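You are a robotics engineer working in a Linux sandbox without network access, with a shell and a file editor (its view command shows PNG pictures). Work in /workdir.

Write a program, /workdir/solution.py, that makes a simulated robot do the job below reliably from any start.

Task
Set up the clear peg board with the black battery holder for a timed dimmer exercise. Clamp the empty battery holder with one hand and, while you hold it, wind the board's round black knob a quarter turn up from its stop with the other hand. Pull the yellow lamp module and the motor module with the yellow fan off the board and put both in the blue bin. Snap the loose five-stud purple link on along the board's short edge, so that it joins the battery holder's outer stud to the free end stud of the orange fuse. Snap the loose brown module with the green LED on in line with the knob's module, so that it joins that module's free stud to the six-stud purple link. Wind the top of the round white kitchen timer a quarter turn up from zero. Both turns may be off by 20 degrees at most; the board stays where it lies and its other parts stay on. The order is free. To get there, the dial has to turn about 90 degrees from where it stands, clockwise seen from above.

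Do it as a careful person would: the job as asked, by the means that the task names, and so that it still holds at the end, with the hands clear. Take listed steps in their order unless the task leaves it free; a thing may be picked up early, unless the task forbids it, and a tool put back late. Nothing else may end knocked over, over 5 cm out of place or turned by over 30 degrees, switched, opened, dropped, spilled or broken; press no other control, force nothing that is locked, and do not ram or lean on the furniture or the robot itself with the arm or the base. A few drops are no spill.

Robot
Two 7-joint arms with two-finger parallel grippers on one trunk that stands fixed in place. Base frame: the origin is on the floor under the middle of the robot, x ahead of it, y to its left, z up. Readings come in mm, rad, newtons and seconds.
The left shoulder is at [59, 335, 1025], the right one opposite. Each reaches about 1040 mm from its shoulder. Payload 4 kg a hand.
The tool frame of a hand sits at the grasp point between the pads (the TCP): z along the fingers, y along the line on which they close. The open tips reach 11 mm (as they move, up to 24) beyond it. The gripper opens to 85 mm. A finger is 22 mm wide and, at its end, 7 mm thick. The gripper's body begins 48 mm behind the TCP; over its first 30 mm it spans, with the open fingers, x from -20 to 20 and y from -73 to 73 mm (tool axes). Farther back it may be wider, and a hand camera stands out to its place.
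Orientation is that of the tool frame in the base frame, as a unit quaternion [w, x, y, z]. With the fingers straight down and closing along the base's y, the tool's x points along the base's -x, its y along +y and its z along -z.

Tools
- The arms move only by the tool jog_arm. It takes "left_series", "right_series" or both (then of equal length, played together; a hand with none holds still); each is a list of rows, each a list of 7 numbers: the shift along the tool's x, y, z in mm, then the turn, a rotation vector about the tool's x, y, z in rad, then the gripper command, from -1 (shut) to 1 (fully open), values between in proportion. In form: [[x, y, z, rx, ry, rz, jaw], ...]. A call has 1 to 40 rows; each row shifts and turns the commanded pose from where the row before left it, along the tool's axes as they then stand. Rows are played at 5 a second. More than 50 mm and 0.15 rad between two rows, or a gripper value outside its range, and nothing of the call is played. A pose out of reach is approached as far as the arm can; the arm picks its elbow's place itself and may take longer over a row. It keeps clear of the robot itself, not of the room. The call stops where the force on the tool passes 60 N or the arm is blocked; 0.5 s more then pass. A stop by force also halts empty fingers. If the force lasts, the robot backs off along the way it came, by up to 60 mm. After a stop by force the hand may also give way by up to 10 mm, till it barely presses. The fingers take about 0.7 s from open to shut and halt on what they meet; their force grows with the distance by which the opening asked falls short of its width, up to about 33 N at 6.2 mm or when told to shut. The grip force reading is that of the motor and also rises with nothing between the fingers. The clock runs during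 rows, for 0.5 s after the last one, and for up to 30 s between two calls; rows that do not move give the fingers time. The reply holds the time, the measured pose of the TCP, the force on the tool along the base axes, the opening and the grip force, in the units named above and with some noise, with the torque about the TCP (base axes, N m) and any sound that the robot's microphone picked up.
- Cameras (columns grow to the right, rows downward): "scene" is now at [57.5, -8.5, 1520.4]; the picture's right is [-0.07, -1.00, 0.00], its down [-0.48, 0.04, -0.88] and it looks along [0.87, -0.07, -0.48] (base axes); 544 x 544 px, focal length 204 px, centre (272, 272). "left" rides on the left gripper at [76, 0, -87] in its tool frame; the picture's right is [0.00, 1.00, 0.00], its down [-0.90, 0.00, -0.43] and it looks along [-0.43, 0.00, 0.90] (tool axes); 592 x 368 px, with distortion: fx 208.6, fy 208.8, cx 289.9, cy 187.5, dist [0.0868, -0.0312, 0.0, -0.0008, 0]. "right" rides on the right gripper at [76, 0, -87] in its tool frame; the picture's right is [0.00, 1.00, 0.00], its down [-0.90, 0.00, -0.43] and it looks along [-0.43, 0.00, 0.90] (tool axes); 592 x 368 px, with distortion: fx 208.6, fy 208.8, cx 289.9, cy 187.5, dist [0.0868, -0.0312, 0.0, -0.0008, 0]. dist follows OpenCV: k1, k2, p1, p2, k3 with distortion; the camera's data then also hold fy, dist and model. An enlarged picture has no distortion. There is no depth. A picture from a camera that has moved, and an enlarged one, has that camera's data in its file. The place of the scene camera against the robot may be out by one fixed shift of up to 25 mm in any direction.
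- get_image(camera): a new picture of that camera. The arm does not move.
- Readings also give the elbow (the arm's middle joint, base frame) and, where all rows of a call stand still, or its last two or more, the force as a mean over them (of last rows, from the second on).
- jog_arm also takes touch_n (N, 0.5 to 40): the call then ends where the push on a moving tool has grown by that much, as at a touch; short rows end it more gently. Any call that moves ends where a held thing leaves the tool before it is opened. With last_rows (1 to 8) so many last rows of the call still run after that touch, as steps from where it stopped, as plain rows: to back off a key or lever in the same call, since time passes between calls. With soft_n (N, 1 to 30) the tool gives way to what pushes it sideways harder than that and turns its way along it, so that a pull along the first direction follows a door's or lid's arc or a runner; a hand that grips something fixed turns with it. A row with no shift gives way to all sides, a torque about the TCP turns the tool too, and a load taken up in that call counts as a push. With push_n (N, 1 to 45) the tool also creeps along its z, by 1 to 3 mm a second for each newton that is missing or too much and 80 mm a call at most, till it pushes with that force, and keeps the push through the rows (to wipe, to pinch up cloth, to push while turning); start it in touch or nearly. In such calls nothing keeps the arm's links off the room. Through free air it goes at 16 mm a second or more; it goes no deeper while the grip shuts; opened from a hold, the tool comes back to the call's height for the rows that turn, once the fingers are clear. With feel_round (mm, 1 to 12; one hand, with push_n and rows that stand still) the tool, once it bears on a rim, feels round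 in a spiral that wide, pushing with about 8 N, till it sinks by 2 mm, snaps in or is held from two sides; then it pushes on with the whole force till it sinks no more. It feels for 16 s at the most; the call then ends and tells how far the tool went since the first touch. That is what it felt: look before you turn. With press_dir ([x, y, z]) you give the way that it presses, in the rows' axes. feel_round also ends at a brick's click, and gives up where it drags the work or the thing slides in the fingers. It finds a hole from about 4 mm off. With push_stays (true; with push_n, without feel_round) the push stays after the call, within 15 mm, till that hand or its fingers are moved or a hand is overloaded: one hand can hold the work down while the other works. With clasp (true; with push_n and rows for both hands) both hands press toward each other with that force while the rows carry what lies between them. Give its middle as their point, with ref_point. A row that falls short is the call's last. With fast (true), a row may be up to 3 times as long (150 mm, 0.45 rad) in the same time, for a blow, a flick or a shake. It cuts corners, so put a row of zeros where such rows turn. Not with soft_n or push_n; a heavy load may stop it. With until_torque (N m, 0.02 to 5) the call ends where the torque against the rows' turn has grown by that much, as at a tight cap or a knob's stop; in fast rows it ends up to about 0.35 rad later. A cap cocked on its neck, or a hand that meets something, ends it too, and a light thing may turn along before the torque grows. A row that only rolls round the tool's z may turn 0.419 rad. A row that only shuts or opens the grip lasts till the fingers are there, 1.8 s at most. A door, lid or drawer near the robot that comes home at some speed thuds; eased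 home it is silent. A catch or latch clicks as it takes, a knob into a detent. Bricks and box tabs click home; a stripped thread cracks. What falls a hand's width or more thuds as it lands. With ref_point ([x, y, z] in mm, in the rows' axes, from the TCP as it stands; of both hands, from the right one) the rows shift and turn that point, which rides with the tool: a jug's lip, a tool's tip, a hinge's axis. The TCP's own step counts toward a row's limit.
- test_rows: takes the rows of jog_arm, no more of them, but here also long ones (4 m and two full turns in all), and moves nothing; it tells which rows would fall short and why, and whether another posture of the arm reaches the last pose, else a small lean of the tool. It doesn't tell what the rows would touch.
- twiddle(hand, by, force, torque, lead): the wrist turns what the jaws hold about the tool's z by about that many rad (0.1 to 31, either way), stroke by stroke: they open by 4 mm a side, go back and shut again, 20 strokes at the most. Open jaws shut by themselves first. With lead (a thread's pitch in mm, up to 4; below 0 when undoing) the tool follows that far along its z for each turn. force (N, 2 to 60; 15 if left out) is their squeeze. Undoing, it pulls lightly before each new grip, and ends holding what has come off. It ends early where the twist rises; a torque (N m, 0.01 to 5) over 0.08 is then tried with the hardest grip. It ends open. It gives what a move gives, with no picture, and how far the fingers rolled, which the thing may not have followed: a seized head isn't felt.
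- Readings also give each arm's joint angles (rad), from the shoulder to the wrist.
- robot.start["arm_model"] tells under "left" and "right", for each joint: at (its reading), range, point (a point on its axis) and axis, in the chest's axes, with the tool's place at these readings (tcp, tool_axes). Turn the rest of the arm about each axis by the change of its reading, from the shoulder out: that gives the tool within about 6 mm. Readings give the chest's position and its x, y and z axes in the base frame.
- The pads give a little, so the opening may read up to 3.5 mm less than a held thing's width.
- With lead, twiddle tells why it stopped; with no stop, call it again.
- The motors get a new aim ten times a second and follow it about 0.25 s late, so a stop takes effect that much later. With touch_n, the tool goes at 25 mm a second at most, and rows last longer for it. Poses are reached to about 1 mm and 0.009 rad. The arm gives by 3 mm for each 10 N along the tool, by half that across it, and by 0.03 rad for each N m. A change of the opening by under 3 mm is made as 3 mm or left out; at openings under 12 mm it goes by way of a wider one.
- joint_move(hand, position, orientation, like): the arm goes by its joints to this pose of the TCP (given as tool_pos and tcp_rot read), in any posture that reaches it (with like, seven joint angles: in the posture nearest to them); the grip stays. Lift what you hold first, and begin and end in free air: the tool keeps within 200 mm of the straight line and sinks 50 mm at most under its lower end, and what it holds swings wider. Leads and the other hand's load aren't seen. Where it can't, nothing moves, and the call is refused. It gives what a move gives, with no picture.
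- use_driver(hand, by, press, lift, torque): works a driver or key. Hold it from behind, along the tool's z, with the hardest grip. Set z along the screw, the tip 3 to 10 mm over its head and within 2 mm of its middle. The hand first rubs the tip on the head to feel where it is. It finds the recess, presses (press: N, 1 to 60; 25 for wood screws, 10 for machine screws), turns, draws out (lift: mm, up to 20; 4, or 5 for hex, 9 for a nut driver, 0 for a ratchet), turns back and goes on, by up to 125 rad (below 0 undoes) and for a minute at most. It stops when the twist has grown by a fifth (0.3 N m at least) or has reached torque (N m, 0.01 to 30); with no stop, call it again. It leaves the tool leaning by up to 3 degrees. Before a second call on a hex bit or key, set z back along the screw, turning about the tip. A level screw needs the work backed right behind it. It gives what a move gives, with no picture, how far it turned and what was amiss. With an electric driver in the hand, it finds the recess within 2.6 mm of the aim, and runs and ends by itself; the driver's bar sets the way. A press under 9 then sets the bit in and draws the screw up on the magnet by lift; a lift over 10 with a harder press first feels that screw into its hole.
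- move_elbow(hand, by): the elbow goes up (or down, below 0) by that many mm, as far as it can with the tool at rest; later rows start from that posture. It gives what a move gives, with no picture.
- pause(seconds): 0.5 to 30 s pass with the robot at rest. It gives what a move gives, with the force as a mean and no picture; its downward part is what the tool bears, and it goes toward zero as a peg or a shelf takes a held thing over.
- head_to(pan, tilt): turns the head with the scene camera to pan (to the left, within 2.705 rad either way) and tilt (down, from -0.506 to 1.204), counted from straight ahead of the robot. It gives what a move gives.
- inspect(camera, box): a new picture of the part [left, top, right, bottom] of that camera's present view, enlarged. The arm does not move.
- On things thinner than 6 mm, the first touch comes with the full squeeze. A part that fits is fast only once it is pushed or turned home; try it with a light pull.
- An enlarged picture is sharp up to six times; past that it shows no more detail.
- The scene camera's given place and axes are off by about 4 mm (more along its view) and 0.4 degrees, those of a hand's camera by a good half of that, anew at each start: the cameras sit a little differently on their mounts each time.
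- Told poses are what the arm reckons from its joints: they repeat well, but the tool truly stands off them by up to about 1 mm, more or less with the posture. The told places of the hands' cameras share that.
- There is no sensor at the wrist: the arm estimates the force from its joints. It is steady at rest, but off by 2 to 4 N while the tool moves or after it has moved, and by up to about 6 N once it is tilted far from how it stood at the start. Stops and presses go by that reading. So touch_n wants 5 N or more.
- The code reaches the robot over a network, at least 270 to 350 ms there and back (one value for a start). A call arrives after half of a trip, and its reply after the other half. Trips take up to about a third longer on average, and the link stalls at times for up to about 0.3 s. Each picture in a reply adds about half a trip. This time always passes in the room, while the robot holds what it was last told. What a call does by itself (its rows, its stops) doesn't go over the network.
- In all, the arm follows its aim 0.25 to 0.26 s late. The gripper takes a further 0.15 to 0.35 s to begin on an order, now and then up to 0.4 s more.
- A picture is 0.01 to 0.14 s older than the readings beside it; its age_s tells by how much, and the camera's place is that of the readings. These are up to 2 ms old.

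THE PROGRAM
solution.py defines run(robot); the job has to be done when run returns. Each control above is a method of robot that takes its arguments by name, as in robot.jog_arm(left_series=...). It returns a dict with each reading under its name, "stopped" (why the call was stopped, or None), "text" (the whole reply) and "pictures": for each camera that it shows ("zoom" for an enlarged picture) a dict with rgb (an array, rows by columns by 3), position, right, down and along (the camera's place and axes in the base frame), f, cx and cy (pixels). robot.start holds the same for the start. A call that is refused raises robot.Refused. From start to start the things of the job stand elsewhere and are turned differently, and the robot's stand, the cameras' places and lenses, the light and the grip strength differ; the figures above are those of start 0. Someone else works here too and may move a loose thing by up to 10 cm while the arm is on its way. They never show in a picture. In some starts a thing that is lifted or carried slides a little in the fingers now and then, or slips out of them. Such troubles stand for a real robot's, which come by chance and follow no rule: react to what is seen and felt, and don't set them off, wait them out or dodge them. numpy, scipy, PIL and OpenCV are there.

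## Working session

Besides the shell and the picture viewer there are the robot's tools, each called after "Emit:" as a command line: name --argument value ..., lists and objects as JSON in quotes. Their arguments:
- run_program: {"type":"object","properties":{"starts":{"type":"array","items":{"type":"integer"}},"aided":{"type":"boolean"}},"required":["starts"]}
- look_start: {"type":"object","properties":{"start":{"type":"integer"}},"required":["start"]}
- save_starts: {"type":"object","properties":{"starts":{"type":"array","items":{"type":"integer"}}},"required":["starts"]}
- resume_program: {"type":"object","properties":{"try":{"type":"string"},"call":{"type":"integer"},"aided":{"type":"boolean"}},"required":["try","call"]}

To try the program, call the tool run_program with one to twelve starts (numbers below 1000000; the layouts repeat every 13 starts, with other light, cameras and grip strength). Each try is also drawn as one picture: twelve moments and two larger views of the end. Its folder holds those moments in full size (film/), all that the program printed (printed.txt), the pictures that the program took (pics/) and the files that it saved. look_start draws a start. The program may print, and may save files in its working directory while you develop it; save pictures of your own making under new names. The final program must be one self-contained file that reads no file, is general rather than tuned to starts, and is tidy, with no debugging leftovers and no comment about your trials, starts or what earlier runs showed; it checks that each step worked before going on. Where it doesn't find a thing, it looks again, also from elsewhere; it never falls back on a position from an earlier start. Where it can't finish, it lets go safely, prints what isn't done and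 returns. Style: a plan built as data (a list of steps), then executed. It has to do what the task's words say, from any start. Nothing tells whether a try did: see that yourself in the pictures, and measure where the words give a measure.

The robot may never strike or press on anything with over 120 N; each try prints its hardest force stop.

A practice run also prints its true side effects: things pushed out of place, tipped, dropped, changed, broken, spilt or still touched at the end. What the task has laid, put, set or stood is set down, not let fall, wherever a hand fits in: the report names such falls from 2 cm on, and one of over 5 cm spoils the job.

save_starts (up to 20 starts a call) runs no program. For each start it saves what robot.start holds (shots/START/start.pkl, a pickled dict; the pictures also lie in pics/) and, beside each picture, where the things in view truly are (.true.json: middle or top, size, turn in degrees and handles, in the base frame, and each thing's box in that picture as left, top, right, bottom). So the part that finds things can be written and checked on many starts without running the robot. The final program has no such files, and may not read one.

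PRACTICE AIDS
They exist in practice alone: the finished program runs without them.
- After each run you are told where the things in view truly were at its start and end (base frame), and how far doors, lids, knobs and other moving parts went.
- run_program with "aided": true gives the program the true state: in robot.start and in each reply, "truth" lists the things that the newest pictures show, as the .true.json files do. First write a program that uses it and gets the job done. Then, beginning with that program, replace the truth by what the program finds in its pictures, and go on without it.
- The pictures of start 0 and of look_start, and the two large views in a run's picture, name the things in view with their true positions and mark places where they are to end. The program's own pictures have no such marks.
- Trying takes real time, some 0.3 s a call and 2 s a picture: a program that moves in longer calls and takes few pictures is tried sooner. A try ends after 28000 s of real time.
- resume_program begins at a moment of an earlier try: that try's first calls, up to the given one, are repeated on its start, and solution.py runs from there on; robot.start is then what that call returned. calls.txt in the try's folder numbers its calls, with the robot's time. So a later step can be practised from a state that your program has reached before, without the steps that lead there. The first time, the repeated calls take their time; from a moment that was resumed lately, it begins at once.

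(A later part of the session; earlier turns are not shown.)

```bash
cd /workdir/dev && cat a_head.py b_arm.py
```

```text
"""Sets up the peg board for a timed dimmer exercise.

The job is the list PLAN at the end of this file. The head camera finds the things, a hand
camera measures each again just before it is touched, and every step checks its own result.
Lengths are in mm and angles in degrees unless a comment says otherwise.
"""
import itertools
import math
from collections import Counter, namedtuple
from contextlib import contextmanager
from functools import partial

import cv2
import numpy as np
from scipy.optimize import differential_evolution, least_squares
from scipy.spatial.distance import cdist
from scipy.spatial.transform import Rotation


class Trouble(Exception):
    """A step cannot go on as it was begun."""


# ---------------------------------------------------------------- geometry

UP = np.array([0.0, 0.0, 1.0])
DOWNWARD = np.diag([1.0, -1.0, -1.0])


def first(option):
    return option[0]


def wrap(angle):
    return (angle + 180.0) % 360.0 - 180.0


def turn(axis, angle):
    return Rotation.from_euler(axis, angle, degrees=True).as_matrix()


def bearing(vector):
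    return math.degrees(math.atan2(vector[1], vector[0]))


def attitude(heading, pitch=0.0):
    """Tool axes: camera side toward `heading`, fingers leaning that way by `pitch`."""
    return turn("z", heading) @ DOWNWARD @ turn("y", pitch)


def lean_and_heading(axes):
    """Split tool axes into a lean (a rotation vector) and the heading under it."""
    normal = np.cross(-UP, axes[:, 2])
    size = np.linalg.norm(normal)
    lean = normal * math.atan2(size, -axes[2, 2]) / max(size, 1e-9)
    return lean, bearing((Rotation.from_rotvec(-lean).as_matrix() @ axes)[:, 0])


class Pose(namedtuple("Pose", "at axes")):
    """A frame: its origin, and its axes as columns."""

    def point(self, local):
        return self.at + np.asarray(local, float) @ self.axes.T

    def local(self, point):
        return (np.asarray(point, float) - self.at) @ self.axes

    def times(self, other):
        return Pose(self.point(other.at), self.axes @ other.axes)

    def inverse(self):
        return Pose(self.local(np.zeros(3)), self.axes.T)

    def raised(self, height):
        return Pose(self.at + UP * height, self.axes)

    def turned(self, angle):
        return Pose(self.at, turn("z", angle) @ self.axes)

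    def backed(self, distance):
        return Pose(self.at - self.axes[:, 2] * distance, self.axes)


class Place(namedtuple("Place", "x y z yaw")):
    """Where a thing stands: the middle of its underside and its turn."""

    @property
    def pose(self):
        return Pose(np.array(self[:3], float), turn("z", self.yaw))

    def point(self, local):
        return self.pose.point(local)

    def local(self, point):
        return self.pose.local(point)

    def child(self, x, y, z, yaw=0.0):
        return Place(*self.point([x, y, z]), wrap(self.yaw + yaw))

    def distance(self, other):
        return math.hypot(self.x - other.x, self.y - other.y)


def between(start, end, step, swing=None):
    """Poses after `start` up to `end`, turning about the vertical by `swing`."""
    lean0, heading0 = lean_and_heading(start.axes)
    lean1, heading1 = lean_and_heading(end.axes)
    if swing is None:
        swing = wrap(heading1 - heading0)
    angle = math.radians(abs(swing)) + np.linalg.norm(lean1 - lean0)
    count = max(1, math.ceil(max(np.linalg.norm(end.at - start.at) / step, angle / 0.13)))
    return [Pose(start.at + t * (end.at - start.at),
                 Rotation.from_rotvec(lean0 + t * (lean1 - lean0)).as_matrix() @ attitude(heading0 + t * swing))
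            for t in np.arange(1, count + 1) / count]


def block(x0, x1, y0, y1, z0, z1, step=math.inf):
    """Points along the edges of a box; its corners alone if no step is given."""
    lines = [np.linspace(low, high, max(2, math.ceil((high - low) / step) + 1))
             for low, high in ((x0, x1), (y0, y1), (z0, z1))]
    points = np.array(list(itertools.product(*lines)))
    return points[((points == [x0, y0, z0]) | (points == [x1, y1, z1])).sum(axis=1) >= 2]


def rings(circles, count):
    """Points on circles about the z axis, each given as radius and height."""
    angles = np.arange(count) * 2 * math.pi / count
    return np.array([(radius * math.cos(a), radius * math.sin(a), z) for radius, z in circles for a in angles])


def gap(points, obstacles):
    """The least distance from the points to any of the boxes, each given with its place."""
    least = math.inf
    for place, box in obstacles:
        local = place.local(points)
        outside = np.maximum(np.maximum(box.min(axis=0) - local, local - box.max(axis=0)), 0.0)
        least = min(least, np.linalg.norm(outside, axis=-1).min())
    return least


def least_of(cost, searches, crowd, rounds):
    """The best result of several searches for the least cost, each within its own bounds."""
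    return min((differential_evolution(cost, bounds, popsize=crowd, maxiter=rounds, tol=0.002, mutation=(0.4, 0.8),
                                       recombination=0.9, seed=seed, polish=False, vectorized=True, updating="deferred")
                for seed, bounds in enumerate(searches)), key=lambda result: result.fun)


# ---------------------------------------------------------------- the things of the job

# A pattern is a thing seen from above: patches of (colour, weight, x0, x1, y0, y1) at one height.
# It must score `least`; with `partly` one of its colours may be hidden.
Pattern = namedtuple("Pattern", "height turns partly least patches")
# A face is a set of points on a part, or several sets for what can spin, that shows from one side or from all.
# Its colour counts as far as it fits better than by `chance`.
Face = namedtuple("Face", "colour weight normal points chance", defaults=[0.0])
# A pinch is a point on a part, the part's axis along which the fingers close on it, the size of what they
# enclose, and the part's own boxes that they have to avoid.
Pinch = namedtuple("Pinch", "point axis size avoid")
Thing = namedtuple("Thing", "name pattern shape")
Part = namedtuple("Part", "name pattern shape faces width studs seat pinches")


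def flanks(colour, weight, x0, x1, y0, y1):
    """A patch and its opposite across the thing's middle."""
    return [(colour, weight, x0, x1, y0, y1), (colour, weight, -x1, -x0, -y1, -y0)]


def grid(xs, ys, zs):
    return np.array(list(itertools.product(xs, ys, zs)), float)


def plate_pinches(width, end, *avoid):
    """Pinches by a plate's edges and by its faces, from its middle out to `end`."""
    return [Pinch((0, along, STUD_TOP / 2), axis, (width, 0, STUD_TOP), avoid)
            for axis, last in ((0, end), (2, end + 7)) for along in (0, 14, -14, last, -last)]


def module_faces(colour, weight):
    """The pale plate of a module with its coloured top."""
    along = range(-30, 31, 10)
    return [Face(colour, weight, UP, grid((-6.5, 6.5), (-33, -27, -20, -14, 14, 20, 27, 33), [PLATE]), 0.25),
            Face("white", 0.3, UP, grid([0], (-30, -26, 26, 30), [9]), 0.25),
            Face("white", 0.8, -UP, grid((-8, 0, 8), (-33, -20, -7, 7, 20, 33), [2.5]), 0.25),
            Face("white", -0.3, -UP, grid((-15, 15), along, [2.5])),
            Face("white", -0.15, -UP, grid((-4, 4), (-43, 43), [2.5])),
            *[Face("white", 0.4, [side, 0, 0], grid([11 * side], along, [5]), 0.25) for side in (1, -1)]]


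WORK_AREA = Place(680.0, 0.0, 900.0, 0.0)     # where the search begins; the height is measured
WORK_HALF = (390.0, 660.0)
DESK_LAMP = [(WORK_AREA, block(-70, 420, 430, 900, 305, 600))]   # the space that is left to its shade
PLATE, STUD_TOP, STUD_RADIUS = 7.0, 10.0, 4.3   # of every snap part, from its underside
UPPER_LEVEL = 12.2                              # underside of a part that is snapped onto others

BOARD_MODULES = [block(x - 12, x + 12, -96, -16, 0, 15) for x in (-14, 42, 98)]
BOARD = Thing("peg board", Pattern(14.0, 360, True, 0.3, [
    ("purple", 0.7, 0, 84, 22, 34), ("purple", 0.2, -48, -28, 22, 34), ("purple", 0.6, -72, -12, -90, -78),
    ("purple", 0.6, 40, 100, -90, -78), ("orange", 0.7, -134, -80, -93, -75), ("black", 0.4, -134, -62, 20, 78)]),
    [block(-140, 140, -98, 98, 0, 5), block(-137, -59, 17, 81, 0, 26), block(-49, 105, 21, 35, 0, 15),
     block(-137, -59, -95, -73, 0, 15), block(-77, -7, -91, -77, 0, 22), block(35, 105, -91, -77, 0, 22),
     *BOARD_MODULES, *[block(x - 8, x + 8, -65, -47, 0, top) for x, top in ((-14, 22), (42, 31), (98, 24))]])
BOARD_STUDS = np.array([(x, 28, 12.0) for x in (-126, -70, -42, 14, 42, 70)] + [(-126, -84, 12.0), (42, -28, 12.0)]
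                       + [(x, -84, 19.4) for x in (-70, -42, -14, 42, 70, 98)])
BOARD_LINKS = [block(-54, 110, 17, 39, 5, 15), block(-82, -2, -95, -73, 12, 22), block(30, 110, -95, -73, 12, 22)]
PROBE_STUDS = [(42.0, 28.0, 15.0), (-42.0, -84.0, 22.2), (70.0, -84.0, 22.2)]
HOLDER, HOLDER_WIDTH = (-98.0, 49.0, 19.0), 59.0
KNOB = (42.0, -56.0, 31.0)                      # the middle of its top
PRESS_SPOTS = [(70.0, -84.0, 22.2), (-98.0, 28.0, 12.0), (42.0, -84.0, 22.2), (98.0, -84.0, 22.2),
               (14.0, 28.0, 15.0), (-14.0, -28.0, 15.0), (98.0, -28.0, 15.0)]

MODULE, MODULE_STUDS = block(-11, 11, -39, 39, 0, PLATE, 26), grid([0], (-28, 28), [PLATE])
MODULE_WIDTH, LINK_WIDTH = 22.6, 13.3
BULB, MOTOR, PROPELLER = block(-7, 7, -7, 7, 0, 33), block(-10, 10, -10, 10, 0, 38), rings([(30, 33), (30, 42)], 8)
YELLOW_SPOT = Pattern(20.0, 1, True, 0.12, [
    ("yellow", 1.0, -15, 15, -15, 15), *flanks("yellow", -2, -60, 60, 50, 70), *flanks("yellow", -2, 50, 70, -60, 60)])
PALE_UNDERSIDE = Pattern(8.0, 180, False, 0.5, [
    ("white", 1.0, -8, 8, -35, 35), *flanks("white", -0.6, 15, 23, -35, 35), *flanks("white", -0.6, -8, 8, 44, 52),
    *flanks("wood", 0.4, 15, 23, -35, 35), *flanks("wood", 0.2, -8, 8, 44, 52)])
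STRIPES = (-43, -41, -15, -13, 13, 15, 41, 43)    # along a link's top
BLADES = np.array([np.vstack([grid((8, 15, 22, 28), (-3, 3), [38]) @ turn("z", spin + blade) for blade in (0, 120, 240)])
                   for spin in range(0, 120, 15)])
LAMP = Part(
    "lamp module", YELLOW_SPOT, [MODULE, BULB],
    [*module_faces("yellow", 1.4), Face("yellow", -0.4, UP, grid((-13, 13), range(-30, 31, 10), [PLATE])),
     Face("wood", -0.3, None, grid((-2, 2), (-2, 2), (13, 20, 27))),
     Face("white", 0.4, None, grid((-2, 2), (-2, 2), (15, 24, 28)), 0.25)],
    MODULE_WIDTH, MODULE_STUDS, (-14, 0),
    plate_pinches(MODULE_WIDTH, 27, BULB) + [Pinch((0, 0, 19), axis, (16, 16, 22), ()) for axis in (0, 1)])
FAN = Part(
    "fan module", YELLOW_SPOT, [MODULE, PROPELLER, MOTOR],
    [*module_faces("black", 0.4), Face("yellow", 1.0, None, BLADES), Face("yellow", -0.6, None, rings([(40, 38)], 16)),
     Face("wood", -0.3, None, grid((-4, 4), (-4, 4), (13, 20, 26)))],
    MODULE_WIDTH, MODULE_STUDS, (98, 0),
    plate_pinches(MODULE_WIDTH, 27, PROPELLER, MOTOR) + [Pinch((0, 0, 21), 2, (MODULE_WIDTH, 0, 42), ())])
LINK = Part(
    "five-stud link",
    Pattern(PLATE, 180, True, 0.3, [("purple", 1.0, -5, 5, -62, 62), *flanks("purple", -0.4, -5, 5, 66, 84),
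                                    *flanks("purple", -0.4, 12, 20, -62, 62)]),
    [block(-6.5, 6.5, -63, 63, 0, PLATE, 21)],
    [Face("purple", 1.0, None, grid((-4.5, 4.5), (-49, -35, -21, -7, 7, 21, 35, 49), [5.5])),
     Face("purple", -0.4, None, grid((-11, 11), range(-56, 57, 14), [5.5])),
     *[Face("purple", -0.5 * side, side * UP, grid((-2, 2), STRIPES, [5 + 2 * side]), 0.65) for side in (1, -1)],
     *[Face("white", 0.4, side * UP, grid((-2, 2), range(-56, 57, 28), [5 + 3.5 * side])) for side in (1, -1)]],
    LINK_WIDTH, grid([0], range(-56, 57, 28), [PLATE]), (-126, -28), plate_pinches(LINK_WIDTH, 50))
LED = Part(
    "LED module",
    Pattern(PLATE, 180, False, 0.3, [("brown", 1.4, -9, 9, -36, 36), *flanks("brown", -0.5, 14, 22, -36, 36),
                                     ("green", 40, -9, 9, -24, 24)]),
    [MODULE],
    [*module_faces("brown", 1.2), Face("brown", -0.4, UP, grid((-11, 11), range(-30, 31, 10), [PLATE])),
     Face("green", 0.3, UP, grid([0], (-15, 15), [9])[:, None])],
    MODULE_WIDTH, MODULE_STUDS, (42, 0), plate_pinches(MODULE_WIDTH, 27))

BIN_SHAPE = [block(-74, -68, -117, 115, 0, 125), block(68, 74, -117, 115, 0, 125),
             block(-74, 74, 103, 115, 0, 125), block(-74, 74, -117, 115, 0, 65)]
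BIN_FLOOR, BIN_RIM = 4.0, 125.0
BLUE_BIN, RED_BIN = (Thing(colour + " bin", Pattern(60.0, 1, False, 0.4, [
    (colour, 1.0, -80, 80, -60, 60), ("wood", 0.6, -150, 0, 150, 200), ("wood", 0.6, -150, 0, -200, -150)]),
    BIN_SHAPE) for colour in ("blue", "red"))

DIAL_RADIUS, DIAL_GRIP = 31.0, 43.5
DIAL_SHAPE = [rings([(DIAL_RADIUS, 35.5), (DIAL_RADIUS, 52), (29.5, 57), (26, 60), (22, 61)], 48)]
TIMER = Thing("kitchen timer", Pattern(58.0, 1, False, 0.4, [
    ("white", 1.0, -20, 20, -20, 20), *flanks("white", -0.4, -20, 20, 38, 50), ("white", -0.4, 36, 48, -20, 20),
    *flanks("wood", 0.5, -40, 40, 38, 50)]), [block(-29, 29, -29, 29, 0, 61)])


def room_in_bin(local):
    """The least distance to the bin's walls for sets of points in its frame; below 0 in a wall."""
    x, y, z = np.moveaxis(local, -1, 0)
    inside = np.minimum(np.minimum(67 - abs(x), 103 - y), np.maximum(y + 108, z - 65))
    return np.maximum(np.maximum(z - BIN_RIM, -118 - y), inside).min(axis=-1)


# ---------------------------------------------------------------- arms

UPPER_ARM, FOREARM, HAND = 420.7, 314.3, 309.5
STRETCH = 728.0                                   # farthest use of shoulder to wrist
ELBOW_LIMIT, WRIST_LIMIT, ROLL_LIMIT = 2.45, 1.99, 2.9   # rad, with a reserve
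ELBOW_OUT = 0.2                                   # rad, the elbow's usual lean
HOME_JOINTS = [-0.53, -0.09, 0.0, 1.52, 0.0, 1.71, 0.52]
GUARD, TOUCH = 8.0, 5.0                           # N: an obstacle, a touch that is meant

# A held part, its pose in the tool frame, its width between the fingers, and the hand's pose when it took it.
Load = namedtuple("Load", "part hold width taken")


def fingertip(opening):
    """How far the fingers reach beyond the grasp point."""
    return float(np.interp(opening, [0, 35, 62, 85], [24.0, 23.3, 19.0, 11.0]))


def hand_points(opening):
    """Points on the outside of a hand, in its tool frame."""
    inner, tip = opening / 2, fingertip(opening)
    knuckle = np.linspace([17, inner + 33, -22], [17, 67 + 0.1 * opening, -74], 6)
    finger = np.vstack([block(-11, 11, inner, inner + 9, tip - 8, tip, 12),
                        block(-11, 11, inner, inner + 13, -18, tip - 14, 14), knuckle, knuckle * [-1, 1, 1]])
    return np.vstack([finger, finger * [1, -1, 1], block(-20, 20, -42, 42, -105, -48, 21),
                      block(-55, -40, -16, 16, -121, -85, 16), block(66, 98, -13, 13, -117, -86, 32),
                      block(38, 76, -45, 45, -165, -143, 45), rings([(38, z) for z in range(-105, -250, -14)], 12)])


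def gripped(part, lying, pose, width):
    """The load of a hand that shuts on a part at a pose; the pads centre the part and line it up."""
    hold = pose.inverse().times(lying)
    axis = np.argmax(np.abs(hold.axes[1]))
    across = hold.axes[:, axis]
    axes = Rotation.align_vectors([[0.0, np.sign(across[1]), 0.0]], [across])[0].as_matrix() @ hold.axes
    pinched = hold.local([0.0, 0.0, fingertip(width) - 3])
    if axis < 2:
        pinched[axis] = 0.0
    return Load(part, Pose(hold.point(pinched) * [1, 0, 1] - axes @ pinched, axes), width, pose)


class Arm:
    """One arm: its reach, its commanded pose and its moves."""

    def __init__(self, robot, name, sounds, astray):
        self.robot, self.name, self.sounds, self.astray = robot, name, sounds, astray
        self.side = 1 if name == "left" else -1
        self.shoulder = np.array(robot.start["chest position"]) + [60.0, 330.0 * self.side, 0.0]
        self.home = Pose(self.shoulder + [240.0, 140.0 * self.side, 155.0], attitude(0.0))
        self.reading = robot.start
        self.pose = self.measured
        self.opening = 85.0
        self.level = WORK_AREA.z                  # the bench's height as this arm reckons it
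        self.load = None

    @property
    def measured(self):
        w, x, y, z = self.reading[self.name + "_tcp_rot"]
        return Pose(np.array(self.reading[self.name + "_tool_pos"], float), Rotation.from_quat([x, y, z, w]).as_matrix())

    @property
    def width(self):
        return self.reading[self.name + "_width"]

    def body(self):
        """Points on the hand and on what it holds, in the tool frame."""
        if not self.load:
            return hand_points(self.opening)
        return np.vstack([hand_points(self.load.width), self.load.hold.point(np.vstack(self.load.part.shape))])

    def outward(self, point):
        return bearing(np.asarray(point)[:3] - self.shoulder)

    def leaned(self, axes, point, angle):
        """The axes leaned so that the fingers point away from the shoulder."""
        heading = self.outward(point)
        return turn("z", heading) @ turn("y", -angle) @ turn("z", -heading) @ axes

    def elbow_and_wrist(self, pose):
        wrist = pose.backed(HAND).at
        span = np.linalg.norm(wrist - self.shoulder)
        if not 250.0 < span <= STRETCH:
            return None
        along = (wrist - self.shoulder) / span
        foot = (UPPER_ARM ** 2 - FOREARM ** 2 + span ** 2) / (2 * span)
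        up = UP - along * along[2]
        up /= np.linalg.norm(up)
        out = math.cos(ELBOW_OUT) * up + math.sin(ELBOW_OUT) * self.side * np.cross(up, along)
        return self.shoulder + foot * along + math.sqrt(UPPER_ARM ** 2 - foot ** 2) * out, wrist

    def bends(self, pose):
        """The angles (rad) of elbow, wrist and roll for a pose; None beyond the stretch or by the desk lamp."""
        joints = self.elbow_and_wrist(pose)
        if joints is None or gap(np.vstack([np.linspace(*joints, 6), pose.backed(170).at]), DESK_LAMP) < 70:
            return None
        elbow, wrist = joints
        upper, fore = (elbow - self.shoulder) / UPPER_ARM, (wrist - elbow) / FOREARM
        x, y, z = fore @ pose.axes
        return math.acos(min(upper @ fore, 1.0)), math.acos(np.clip(z, -1.0, 1.0)), -math.atan2(y, x)

    def reaches(self, *poses):
        """Whether the arm can go through these poses with no joint at its end."""
        bends = [self.bends(pose) for pose in poses]
        if None in bends:
            return False
        bends = np.unwrap(bends, axis=0)
        return bool(np.all(np.abs(bends) <= [ELBOW_LIMIT, WRIST_LIMIT, ROLL_LIMIT]))

    def spheres(self, pose):
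        """The arm from its elbow on as centres and radii."""
        elbow, wrist = self.elbow_and_wrist(pose) or [pose.backed(HAND).at] * 2
        limb = np.vstack([np.linspace(elbow, wrist, 10), np.linspace(wrist, pose.backed(240).at, 3)])
        hand = pose.point(self.body())
        return np.vstack([limb, hand]), np.repeat([52.0, 0.0], [len(limb), len(hand)])

    def gap_to(self, other, other_pose, poses):
        """The least distance to the other arm along some poses of this one."""
        other_points, other_radii = other.spheres(other_pose)
        return min((cdist(points, other_points) - radii[:, None] - other_radii).min()
                   for points, radii in map(self.spheres, poses))

    def drawn_in(self, pose):
        """The pose, moved level toward the shoulder as far as the reach demands."""
        toward = -turn("z", self.outward(pose.at))[:, 0]
        for distance in np.arange(0.0, 400.0, 4.0):
            trial = Pose(pose.at + toward * distance, pose.axes)
            bends = self.bends(trial)
            if bends is not None and bends[1] < WRIST_LIMIT:
                return trial
        return pose

    def route(self, goal, height):
        """Poses to the goal by way of `height`, turning the way that the wrist allows."""
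        out, over = (self.drawn_in(pose.raised(max(0.0, height - pose.at[2]))) for pose in (self.pose, goal))
        swing = wrap(lean_and_heading(goal.axes)[1] - lean_and_heading(self.pose.axes)[1])
        routes = []
        for way in (swing, swing - math.copysign(360.0, swing)):
            poses = between(self.pose, out, 30.0) + between(out, over, 35.0, way) + between(over, goal, 30.0)
            poses = [self.drawn_in(pose) for pose in poses[:-1]] + [goal]
            rolls = np.unwrap([bends[2] for bends in map(self.bends, [self.pose] + poses) if bends])
            routes.append((abs(rolls[-1]) + 0.001 * abs(way), poses))
        return min(routes, key=first)[1]

    def rows(self, poses):
        jaw = float(np.clip(self.opening / 42.5 - 1.0, -1.0, 1.0))
        rows = []
        for last, pose in zip([self.pose] + poses, poses):
            shift = last.local(pose.at)
            spin = Rotation.from_matrix(last.axes.T @ pose.axes).as_rotvec()
            count = max(1, math.ceil(max(np.linalg.norm(shift) / 48.0, np.linalg.norm(spin) / 0.145)))
            for part in range(count):
                back = Rotation.from_rotvec(-spin * part / count)
                rows.append([*map(float, back.apply(shift / count)), *map(float, spin / count), jaw])
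        return rows

    def jog(self, rows, **options):
        self.reading = self.robot.jog_arm(**{self.name + "_series": rows}, **options)
        for line in self.reading["text"].splitlines():
            if line.startswith("heard"):
                self.sounds.update({sound: line.count(sound) for sound in ("pop", "snap")})
        return self.reading["stopped"]

    def follow(self, poses, **options):
        """Go through the poses. True if a touch that was asked for ended the move."""
        while poses:
            batch = poses[:30]
            while len(self.rows(batch)) > 40:
                batch.pop()
            stopped = self.jog(self.rows(batch), **options)
            short = "out of reach" in self.reading["text"]
            self.pose = self.measured if stopped or short else batch[-1]
            if self.load and self.width < 2.5:
                part, self.load = self.load.part, None
                self.astray[part.name] = Place(*self.pose.at, 0.0)
                raise Trouble("the %s slipped out of the fingers" % part.name)
            if stopped and "as much as was asked" in stopped:
                return True
            if stopped and "left the tool" in stopped:
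                nearest = np.argmin([np.linalg.norm(pose.at - self.pose.at) for pose in batch])
                poses = poses[min(nearest + 1, len(poses) - 1):]
            elif stopped:
                raise Trouble("the %s arm stopped: %s" % (self.name, stopped))
            elif np.linalg.norm(self.pose.at - batch[-1].at) > 4:
                raise Trouble("the %s arm fell short" % self.name)
            else:
                poses = poses[len(batch):]
        return False

    def untwist(self):
        """At home, undo the twist that reaches leave in the upper arm: it takes the shoulder toward its end."""
        if abs(self.reading[self.name + "_joint angles"][2]) > 0.35:
            self.reading = self.robot.joint_move(
                hand=self.name, position=self.home.at.tolist(), orientation=[0.0, 1.0, 0.0, 0.0], like=HOME_JOINTS)
            self.pose = self.measured

    def line(self, pose, step=20.0, **options):
        return self.follow(between(self.pose, pose, step), **options)

    def grip(self, *openings):
        """Take the fingers to each opening in turn: a halt just short of a thing spares it the jolt."""
        for self.opening in openings:
            self.follow([self.pose] * 2)

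    def push(self, force, rows=None, **options):
        """Push along the fingers, standing still unless rows are given."""
        stopped = self.jog(rows or self.rows([self.pose] * 7), push_n=force, **options)
        self.pose = self.measured
        if stopped:
            raise Trouble("the %s arm stopped: %s" % (self.name, stopped))

    def feel(self, pose, force):
        """Go to a pose. True if something is in the way; a light touch has to repeat, for the reading jumps."""
        back, last = self.pose.at - pose.at, np.full(3, math.inf)
        for _ in range(4):
            if not self.line(pose, 5.0, touch_n=force) or np.linalg.norm(self.pose.at - pose.at) < 3:
                return False
            if force > TOUCH or np.linalg.norm(self.pose.at - last) < 3:
                break
            last = self.pose.at
            self.line(Pose(last + 5 * back / np.linalg.norm(back), self.pose.axes))
        return True

    @contextmanager
    def visit(self, pose, opening, touch=False):
        """Go in to a pose, feeling for obstacles, and always come out again the same way.

        With `touch` the move may end early on something; the block is told whether it did.
        """
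        outside = self.pose
        try:
            touched = self.feel(pose, TOUCH if touch else GUARD)
            if touched and not touch:
                raise Trouble("the %s hand met something on its way in" % self.name)
            yield touched
        finally:
            if not self.load and self.opening != opening:
                self.grip(opening)
            self.line(outside, 12.0)
            self.pose = self.measured
```

```bash
cd /workdir/dev && cat c_vision.py
```

```text
# ---------------------------------------------------------------- pictures

def ramp(values, low, high):
    return np.clip((values - low) / (high - low), 0.0, 1.0)


def colours(rgb):
    """How well each pixel fits each colour, from 0 to 1."""
    log = np.log(rgb + 8.0)
    red, blue = log[..., 0] - log[..., 1], log[..., 2] - log[..., 1]
    bright = rgb.max(axis=-1)
    lit = ramp(bright, 25, 42)
    neutral = ramp(np.hypot(red - 0.02, blue + 0.03), 0.19, 0.09)
    return {
        "purple": ramp(red, 0.12, 0.22) * ramp(blue, -0.10, 0.03) * ramp(red - blue, 0.6, 0.4) * lit,
        "orange": ramp(red, 0.30, 0.42) * ramp(blue, -0.18, -0.30) * ramp(bright, 70, 100),
        "brown": ramp(red, 0.18, 0.25) * ramp(abs(blue + 0.46), 0.26, 0.14) * ramp(bright, 140, 115) * lit,
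        "yellow": ramp(blue, -0.55, -0.8) * ramp(red, 0.45, 0.35),
        "green": ramp(red, -0.05, -0.2) * ramp(blue, -0.05, -0.15) * lit,
        "blue": ramp(blue - red, 0.05, 0.25),
        "red": ramp(red, 0.45, 0.65) * ramp(blue, -0.35, -0.25),
        "black": ramp(bright, 75, 50) * neutral,
        "white": ramp(bright, 70, 95) * neutral,
        "wood": ramp(np.hypot(red - 0.15, blue + 0.26), 0.18, 0.12) * lit,
    }


def white_balance(rgb):
    """Gains for a camera's red, green and blue that give the bench in its picture the usual tint of wood."""
    wood = rgb[colours(rgb.astype(np.float32))["wood"] > 0.9] + 8.0
    if len(wood) < 2000:
        return np.ones(3)
    return np.exp(np.clip([0.15, 0.0, -0.24] - np.median(np.log(wood / wood[:, [1]]), axis=0), -0.07, 0.07))


class View:
    """An undistorted picture; `mount` corrects the told place and axes of its camera."""

    def __init__(self, picture, mount):
        self.picture, self.mount = picture, mount
        self.rgb = picture["rgb"]
        told = np.column_stack([picture[name] for name in ("right", "down", "along")])
        self.position = picture["position"] + told @ mount[:3]
        self.axes = told @ Rotation.from_rotvec(mount[3:], degrees=True).as_matrix()

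    def pixels(self, points):
        seen = (np.asarray(points, float) - self.position) @ self.axes
        centre = [self.picture["cx"] - 0.5, self.picture["cy"] - 0.5]
        return self.picture["f"] * seen[..., :2] / np.maximum(seen[..., 2:], 1.0) + centre

    def meet(self, pixels, height):
        """Where the rays through the pixels meet a level."""
        flat = (np.asarray(pixels, float) + 0.5 - [self.picture["cx"], self.picture["cy"]]) / self.picture["f"]
        rays = flat @ self.axes[:, :2].T + self.axes[:, 2]
        return self.position + rays * ((height - self.position[2]) / rays[..., 2])[..., None]

    def sample(self, points):
        """The colours at a sheet of points, and how far inside the picture each lies."""
        at = self.pixels(points).astype(np.float32)
        inside = np.minimum(at, np.array(self.rgb.shape[1::-1], np.float32) - 1 - at).min(axis=-1)
        rgb = cv2.remap(self.rgb, at, None, cv2.INTER_LINEAR, borderMode=cv2.BORDER_REPLICATE)
        return rgb.astype(np.float32), inside

    def outline(self, place, shape, scale=1.0):
        """The pixels that a shape of convex pieces covers."""
        mask = np.zeros([int(size * scale) for size in self.rgb.shape[:2]], np.uint8)
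        for piece in shape:
            corners = (self.pixels(place.point(piece)) + 0.5) * scale - 0.5
            hull = cv2.convexHull(np.rint(np.clip(corners, -5e3, 5e3) * 16).astype(np.int32))
            cv2.fillConvexPoly(mask, hull, 1, shift=4)
        return mask

    def without(self, things, colour=None):
        """The view with some things, or one colour of theirs, painted over in a blue that no part has."""
        rgb = self.rgb.copy()
        for place, shape in things:
            covered = self.outline(place, shape) > 0
            if colour:
                covered[covered] = colours(rgb[covered])[colour] > 0.05
            rgb[covered] = 0, 0, 255
        return View(dict(self.picture, rgb=rgb), self.mount)


def sheet(place, half_x, half_y, height, step):
    """A level grid of points about a place; columns run along its x, rows along its y."""
    x, y = np.meshgrid(*(step * np.arange(-(half // step), half // step + 1) for half in (half_x, half_y)))
    return place.point(np.stack([x, y, np.full_like(x, height, dtype=float)], axis=-1))


def mosaic(views, points):
    """The colours at a sheet of points, each from the view that has it best."""
    rgb = np.zeros(points.shape, np.float32)
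    best = np.zeros(points.shape[:2], np.float32)
    for view in views:
        sampled, inside = view.sample(points)
        better = inside > best
        rgb[better], best[better] = sampled[better], inside[better]
    return rgb, best > 0


def match(views, pattern, around, half, step, yaws):
    """The place near `around` that best fits a colour pattern, and its score up to 1."""
    points = sheet(around._replace(yaw=0.0), *half, pattern.height, step)
    rgb, seen = mosaic(views, points)
    maps = {name: (fit * seen).astype(np.float32) for name, fit in colours(rgb).items()}
    outlines = [np.array([[x0, y0], [x1, y0], [x1, y1], [x0, y1]]) / step for _, _, x0, x1, y0, y1 in pattern.patches]
    radius = int(max(np.linalg.norm(outline, axis=1).max() for outline in outlines)) + 2
    best = -np.inf, None
    for yaw in yaws:
        kernels = {}
        for (colour, weight, *_), outline in zip(pattern.patches, outlines):
            patch = np.zeros((2 * radius + 1,) * 2, np.float32)
            corners = outline @ turn("z", yaw)[:2, :2].T + radius
            cv2.fillConvexPoly(patch, np.rint(corners * 16).astype(np.int32), 1.0, shift=4)
            kernels[colour] = kernels.get(colour, 0) + patch * (weight / patch.sum())
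        fits = [cv2.filter2D(maps[colour], -1, kernel, borderType=cv2.BORDER_CONSTANT)
                for colour, kernel in kernels.items()]
        scores = np.mean(fits, axis=0) if pattern.partly else np.sqrt(np.prod(np.clip(fits, 0.0, 1.0), axis=0))
        index = np.unravel_index(np.argmax(scores), scores.shape)
        if scores[index] > best[0]:
            best = float(scores[index]), Place(*points[index][:2], around.z, wrap(yaw))
    return best


def find(views, pattern, around, half):
    """Match a pattern in every turn, then more finely about the best place."""
    score, place = match(views, pattern, around, half, 3.0, np.arange(0.0, pattern.turns, 6.0))
    if score < pattern.least / 2:
        return score, place
    size = max(abs(edge) for patch in pattern.patches for edge in patch[2:]) * 1.3 + 15
    return match(views, pattern, place, (size, size), 1.5, place.yaw + np.arange(-4.5, 5.0, 1.5))


def stud_pixel(view, point, within):
    """The pixel of the bright round stud near a point, or None."""
    step, radius = 0.4, 14
    points = sheet(Place(*point, 0.0), *[within + radius * step + 1.0] * 2, 0.0, step)
    rgb, inside = view.sample(points)
    if inside[tuple(np.array(inside.shape) // 2)] < 8:
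        return None
    pale = cv2.GaussianBlur(np.log(rgb.min(axis=-1) + 20.0), (0, 0), 1.0)
    down, right = np.gradient(pale / step)
    size = np.hypot(right, down) + 0.06
    y, x = np.mgrid[-radius:radius + 1, -radius:radius + 1].astype(np.float32) * step
    distance = np.hypot(x, y) + 1e-6
    ring = np.exp(-0.5 * ((distance - STUD_RADIUS) / 0.4) ** 2)
    ring /= -ring.sum() * distance
    scores = (cv2.matchTemplate(right / size, ring * x, cv2.TM_CCORR)
              + cv2.matchTemplate(down / size, ring * y, cv2.TM_CCORR))
    row, column = np.unravel_index(np.argmax(scores), scores.shape)
    if scores[row, column] < 0.35 or not (0 < row < len(scores) - 1 and 0 < column < len(scores) - 1):
        return None
    peak = scores[row - 1:row + 2, column - 1:column + 2]
    fine = [0.5 * (a - c) / (a - 2 * b + c) * step for a, b, c in (peak[1], peak[:, 1])]
    return view.pixels(points[row + radius, column + radius] + [*fine, 0.0])


def sight_studs(view, place, studs, within):
    """Those of the studs that show in the view, and their pixels."""
    found = [(stud, stud_pixel(view, place.point(stud), within)) for stud in studs]
    found = [pair for pair in found if pair[1] is not None]
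    return (np.reshape([stud for stud, _ in found], (-1, 3)), np.reshape([pixel for _, pixel in found], (-1, 2)))


def stud_errors(view, place, studs, pixels):
    points = place.point(studs)
    return (view.meet(pixels, points[:, 2]) - points)[:, :2]


def fit_studs(view, starts, studs, least, height_doubt=0.1):
    """The place, refined from one of the starts, on which most studs agree; None if fewer than `least` do."""
    def refine(start):
        place = start
        for within in (5.0, 4.0, 2.5):
            seen = sight_studs(view, place, studs, within)
            if len(seen[0]) < least:
                return 0, None
            place = Place(*least_squares(
                lambda values: np.append(stud_errors(view, Place(*values), *seen), (values[2] - start.z) / height_doubt),
                place, loss="soft_l1", f_scale=0.5).x)
        return np.count_nonzero(np.linalg.norm(stud_errors(view, place, *seen), axis=1) < 1.6), place

    count, place = max(map(refine, starts), key=first)
    return place if count >= least else None


def fit_board(view, place, studs, least, height_doubt=0.1):
    """Like fit_studs; the board's colours leave its place along its length in some doubt."""
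    return fit_studs(view, [place.child(shift, 0, 0) for shift in (0, -7, 7)], studs, least, height_doubt)


def adjust(sightings, board, doubt):
    """The camera's mount correction and the board's place that best explain the sighted studs.

    `doubt` tells how far the six parts of the mount and the four of the place may be out.
    """
    doubt = np.array(doubt, float)

    def split(values):
        return values[:6] * doubt[:6], Place(*(np.array(board) + values[6:] * doubt[6:]))

    def errors(values):
        mount, place = split(values)
        misses = np.concatenate([stud_errors(View(picture, mount), place, studs, pixels).ravel()
                                 for picture, studs, pixels in sightings]) / 0.6
        return np.concatenate([np.arcsinh(misses), values])

    return split(least_squares(errors, np.zeros(10)).x)


def fit_outline(views, colour, shape, starts, first_step):
    """The place at which a shape best covers its colour, and how well its rim fits, up to 1."""
    def evidence(view):
        rgb = cv2.GaussianBlur(view.rgb.astype(np.float32), (0, 0), 0.8)
        fits = colours(rgb)
        return fits[colour] - (1 - fits[colour]) * ramp(rgb.max(axis=-1), 45, 70)

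    def climb(place, steps, scale):
        images = [cv2.resize(image, [int(size * scale) for size in image.shape[::-1]], interpolation=cv2.INTER_AREA)
                  for image in evidences]

        def cover(trial):
            return sum(float(image[view.outline(trial, shape, scale) > 0].sum()) for view, image in zip(views, images))

        best = cover(place), place
        for step in steps:
            for _ in range(12):
                trial = max((cover(moved), moved) for moved in (Place(*(best[1] + step * move)) for move in moves))
                if trial[0] <= best[0]:
                    break
                best = trial
        return best

    evidences = [evidence(view) for view in views]
    moves = np.array([[1, 0, 0, 0], [0, 1, 0, 0], [0, 0, 0, 0.5]])[:2 if len(shape) == 1 else 3]
    moves = np.vstack([moves, -moves])
    _, place = max(climb(start, [first_step, first_step / 2, first_step / 4], 0.35) for start in starts)
    _, place = climb(place, [4.0, 2.0, 1.0, 0.5], 1.0)
    within, without = [], []
    for view, image in zip(views, evidences):
        mask, ring = view.outline(place, shape), np.ones((13, 13), np.uint8)
        within += [image[(mask > 0) & (cv2.erode(mask, ring) == 0)]]
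        without += [image[(mask == 0) & (cv2.dilate(mask, ring) > 0)]]
    within, without = np.concatenate(within), np.concatenate(without)
    return (within.mean() - without.mean()) / 2 if min(len(within), len(without)) > 200 else 0.0, place


def fit_pose(views, part, rough):
    """How well a part's faces fit the views, and its pose near a rough place, tilted as it may be."""
    def blurred(view):
        blur = 1.2 * view.picture["f"] / np.linalg.norm(view.position - rough.pose.at)
        return {name: cv2.GaussianBlur(fit, (0, 0), blur) for name, fit in colours(view.rgb.astype(np.float32)).items()}

    def poses(values):
        axes = Rotation.from_euler("ZXY", values[3:].T, degrees=True).as_matrix()
        return rough.pose.at + values[:3].T - axes @ [0.0, 0.0, 0.6 * height], axes

    def misfit(values):
        at, axes = poses(values)
        score = 0.02 * np.minimum((axes[:, 2] @ part.shape[0].T).min(axis=1) + at[:, 2] - rough.z + 1, 0.0)
        for colour, weight, normal, points, chance in part.faces:
            world = np.einsum("kij,snj->ksni", axes, points.reshape(-1, *points.shape[-2:])) + at[:, None, None]
            fits = []
            for view, fit in zip(views, maps):
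                pixels = view.pixels(world).astype(np.float32).reshape(len(at), -1, 2)
                fit = cv2.remap(fit[colour], pixels, None, cv2.INTER_LINEAR).reshape(world.shape[:3]).mean(axis=2)
                rays, facing = view.position - at, np.ones(len(at))
                if normal is not None:
                    facing = np.sum(axes @ normal * rays, axis=1) / np.linalg.norm(rays, axis=1)
                fits.append((fit - chance) * ramp(facing, 0.0, 0.4)[:, None])
            score += weight * np.mean(fits, axis=0).max(axis=1)
        return -score

    maps, height = [blurred(view) for view in views], np.vstack(part.shape)[:, 2].max()
    rolls = [(-25, 25)] * 3 + [(20, 75)] + [(70, 130), (130, 200)] * 2
    best = least_of(misfit, [[(-45, 45), (-45, 45), (0, 60), (-185, 185), (-40, 40), roll] for roll in rolls], 25, 150)
    at, axes = poses(best.x[:, None])
    return -best.fun, Pose(at[0], axes[0])


def knob_top(view, point):
    """The middle of the knob's top near a point and the bearing of its white line, or None."""
    step, radius = 0.15, 47
    points = sheet(Place(*point, 0.0), 12.5, 12.5, 0.0, step)
    grey = view.sample(points)[0].mean(axis=-1)
    grey -= 0.6 * cv2.morphologyEx(grey, cv2.MORPH_OPEN, cv2.getStructuringElement(cv2.MORPH_ELLIPSE, (19, 19)))
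    middles = points[radius:-radius, radius:-radius]
    aside = np.linalg.norm(middles - point, axis=-1)
    y, x = np.mgrid[-radius:radius + 1, -radius:radius + 1].astype(np.float32) * step
    disc = (np.hypot(x, y) < radius * step).astype(np.float32)
    total, squares = (cv2.matchTemplate(image, disc, cv2.TM_CCORR) for image in (grey, grey ** 2))
    spread = np.sqrt(np.maximum(squares - total ** 2 / disc.sum(), 0.0) + disc.sum())
    fits = []
    for angle in range(-180, 180, 2):
        cos, sin = math.cos(math.radians(angle)), math.sin(math.radians(angle))
        line = ramp(abs(x * cos + y * sin - 3.5), 3.3, 3.0) * ramp(abs(y * cos - x * sin), 0.8, 0.5)
        line = disc * (line - line.sum() / disc.sum())
        scores = cv2.matchTemplate(grey, line / np.linalg.norm(line), cv2.TM_CCORR) / spread - 0.02 * aside
        _, likeness, _, (column, row) = cv2.minMaxLoc(scores)
        fits.append((likeness, angle, row, column))
    likeness, angle, row, column = max(fits)
    return (middles[row, column], angle) if likeness > 0.7 else None


def dial_scale(view, timer):
    """The marks on the side of the dial that faces the camera, unrolled in half degrees."""
    angles = np.radians(bearing(view.position - timer.pose.at) + np.arange(-60.0, 60.0, 0.5))
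    around, height = np.meshgrid(angles, np.arange(36.5, 50.0, 0.5))
    rgb, _ = view.sample(timer.pose.at + np.stack([DIAL_RADIUS * np.cos(around), DIAL_RADIUS * np.sin(around), height], -1))
    grey = np.log(rgb.mean(axis=-1) + 4.0)
    return cv2.GaussianBlur(grey, (0, 0), 1.0) - cv2.GaussianBlur(grey, (61, 1), 14.0)


def dial_shift(before, after, most):
    """How far the marks have moved clockwise between two unrolled scales, or None."""
    scores = []
    for shift in range(-8, int(2 * most)):
        old, new = before[2:-2, max(shift, 0):][:, :before.shape[1] - abs(shift)], after[:, max(-shift, 0):]
        scores.append((cv2.matchTemplate(new[:, :old.shape[1]], old, cv2.TM_CCOEFF_NORMED).max(), shift / 2))
    likeness, angle = max(scores)
    return angle if likeness > 0.45 else None
```

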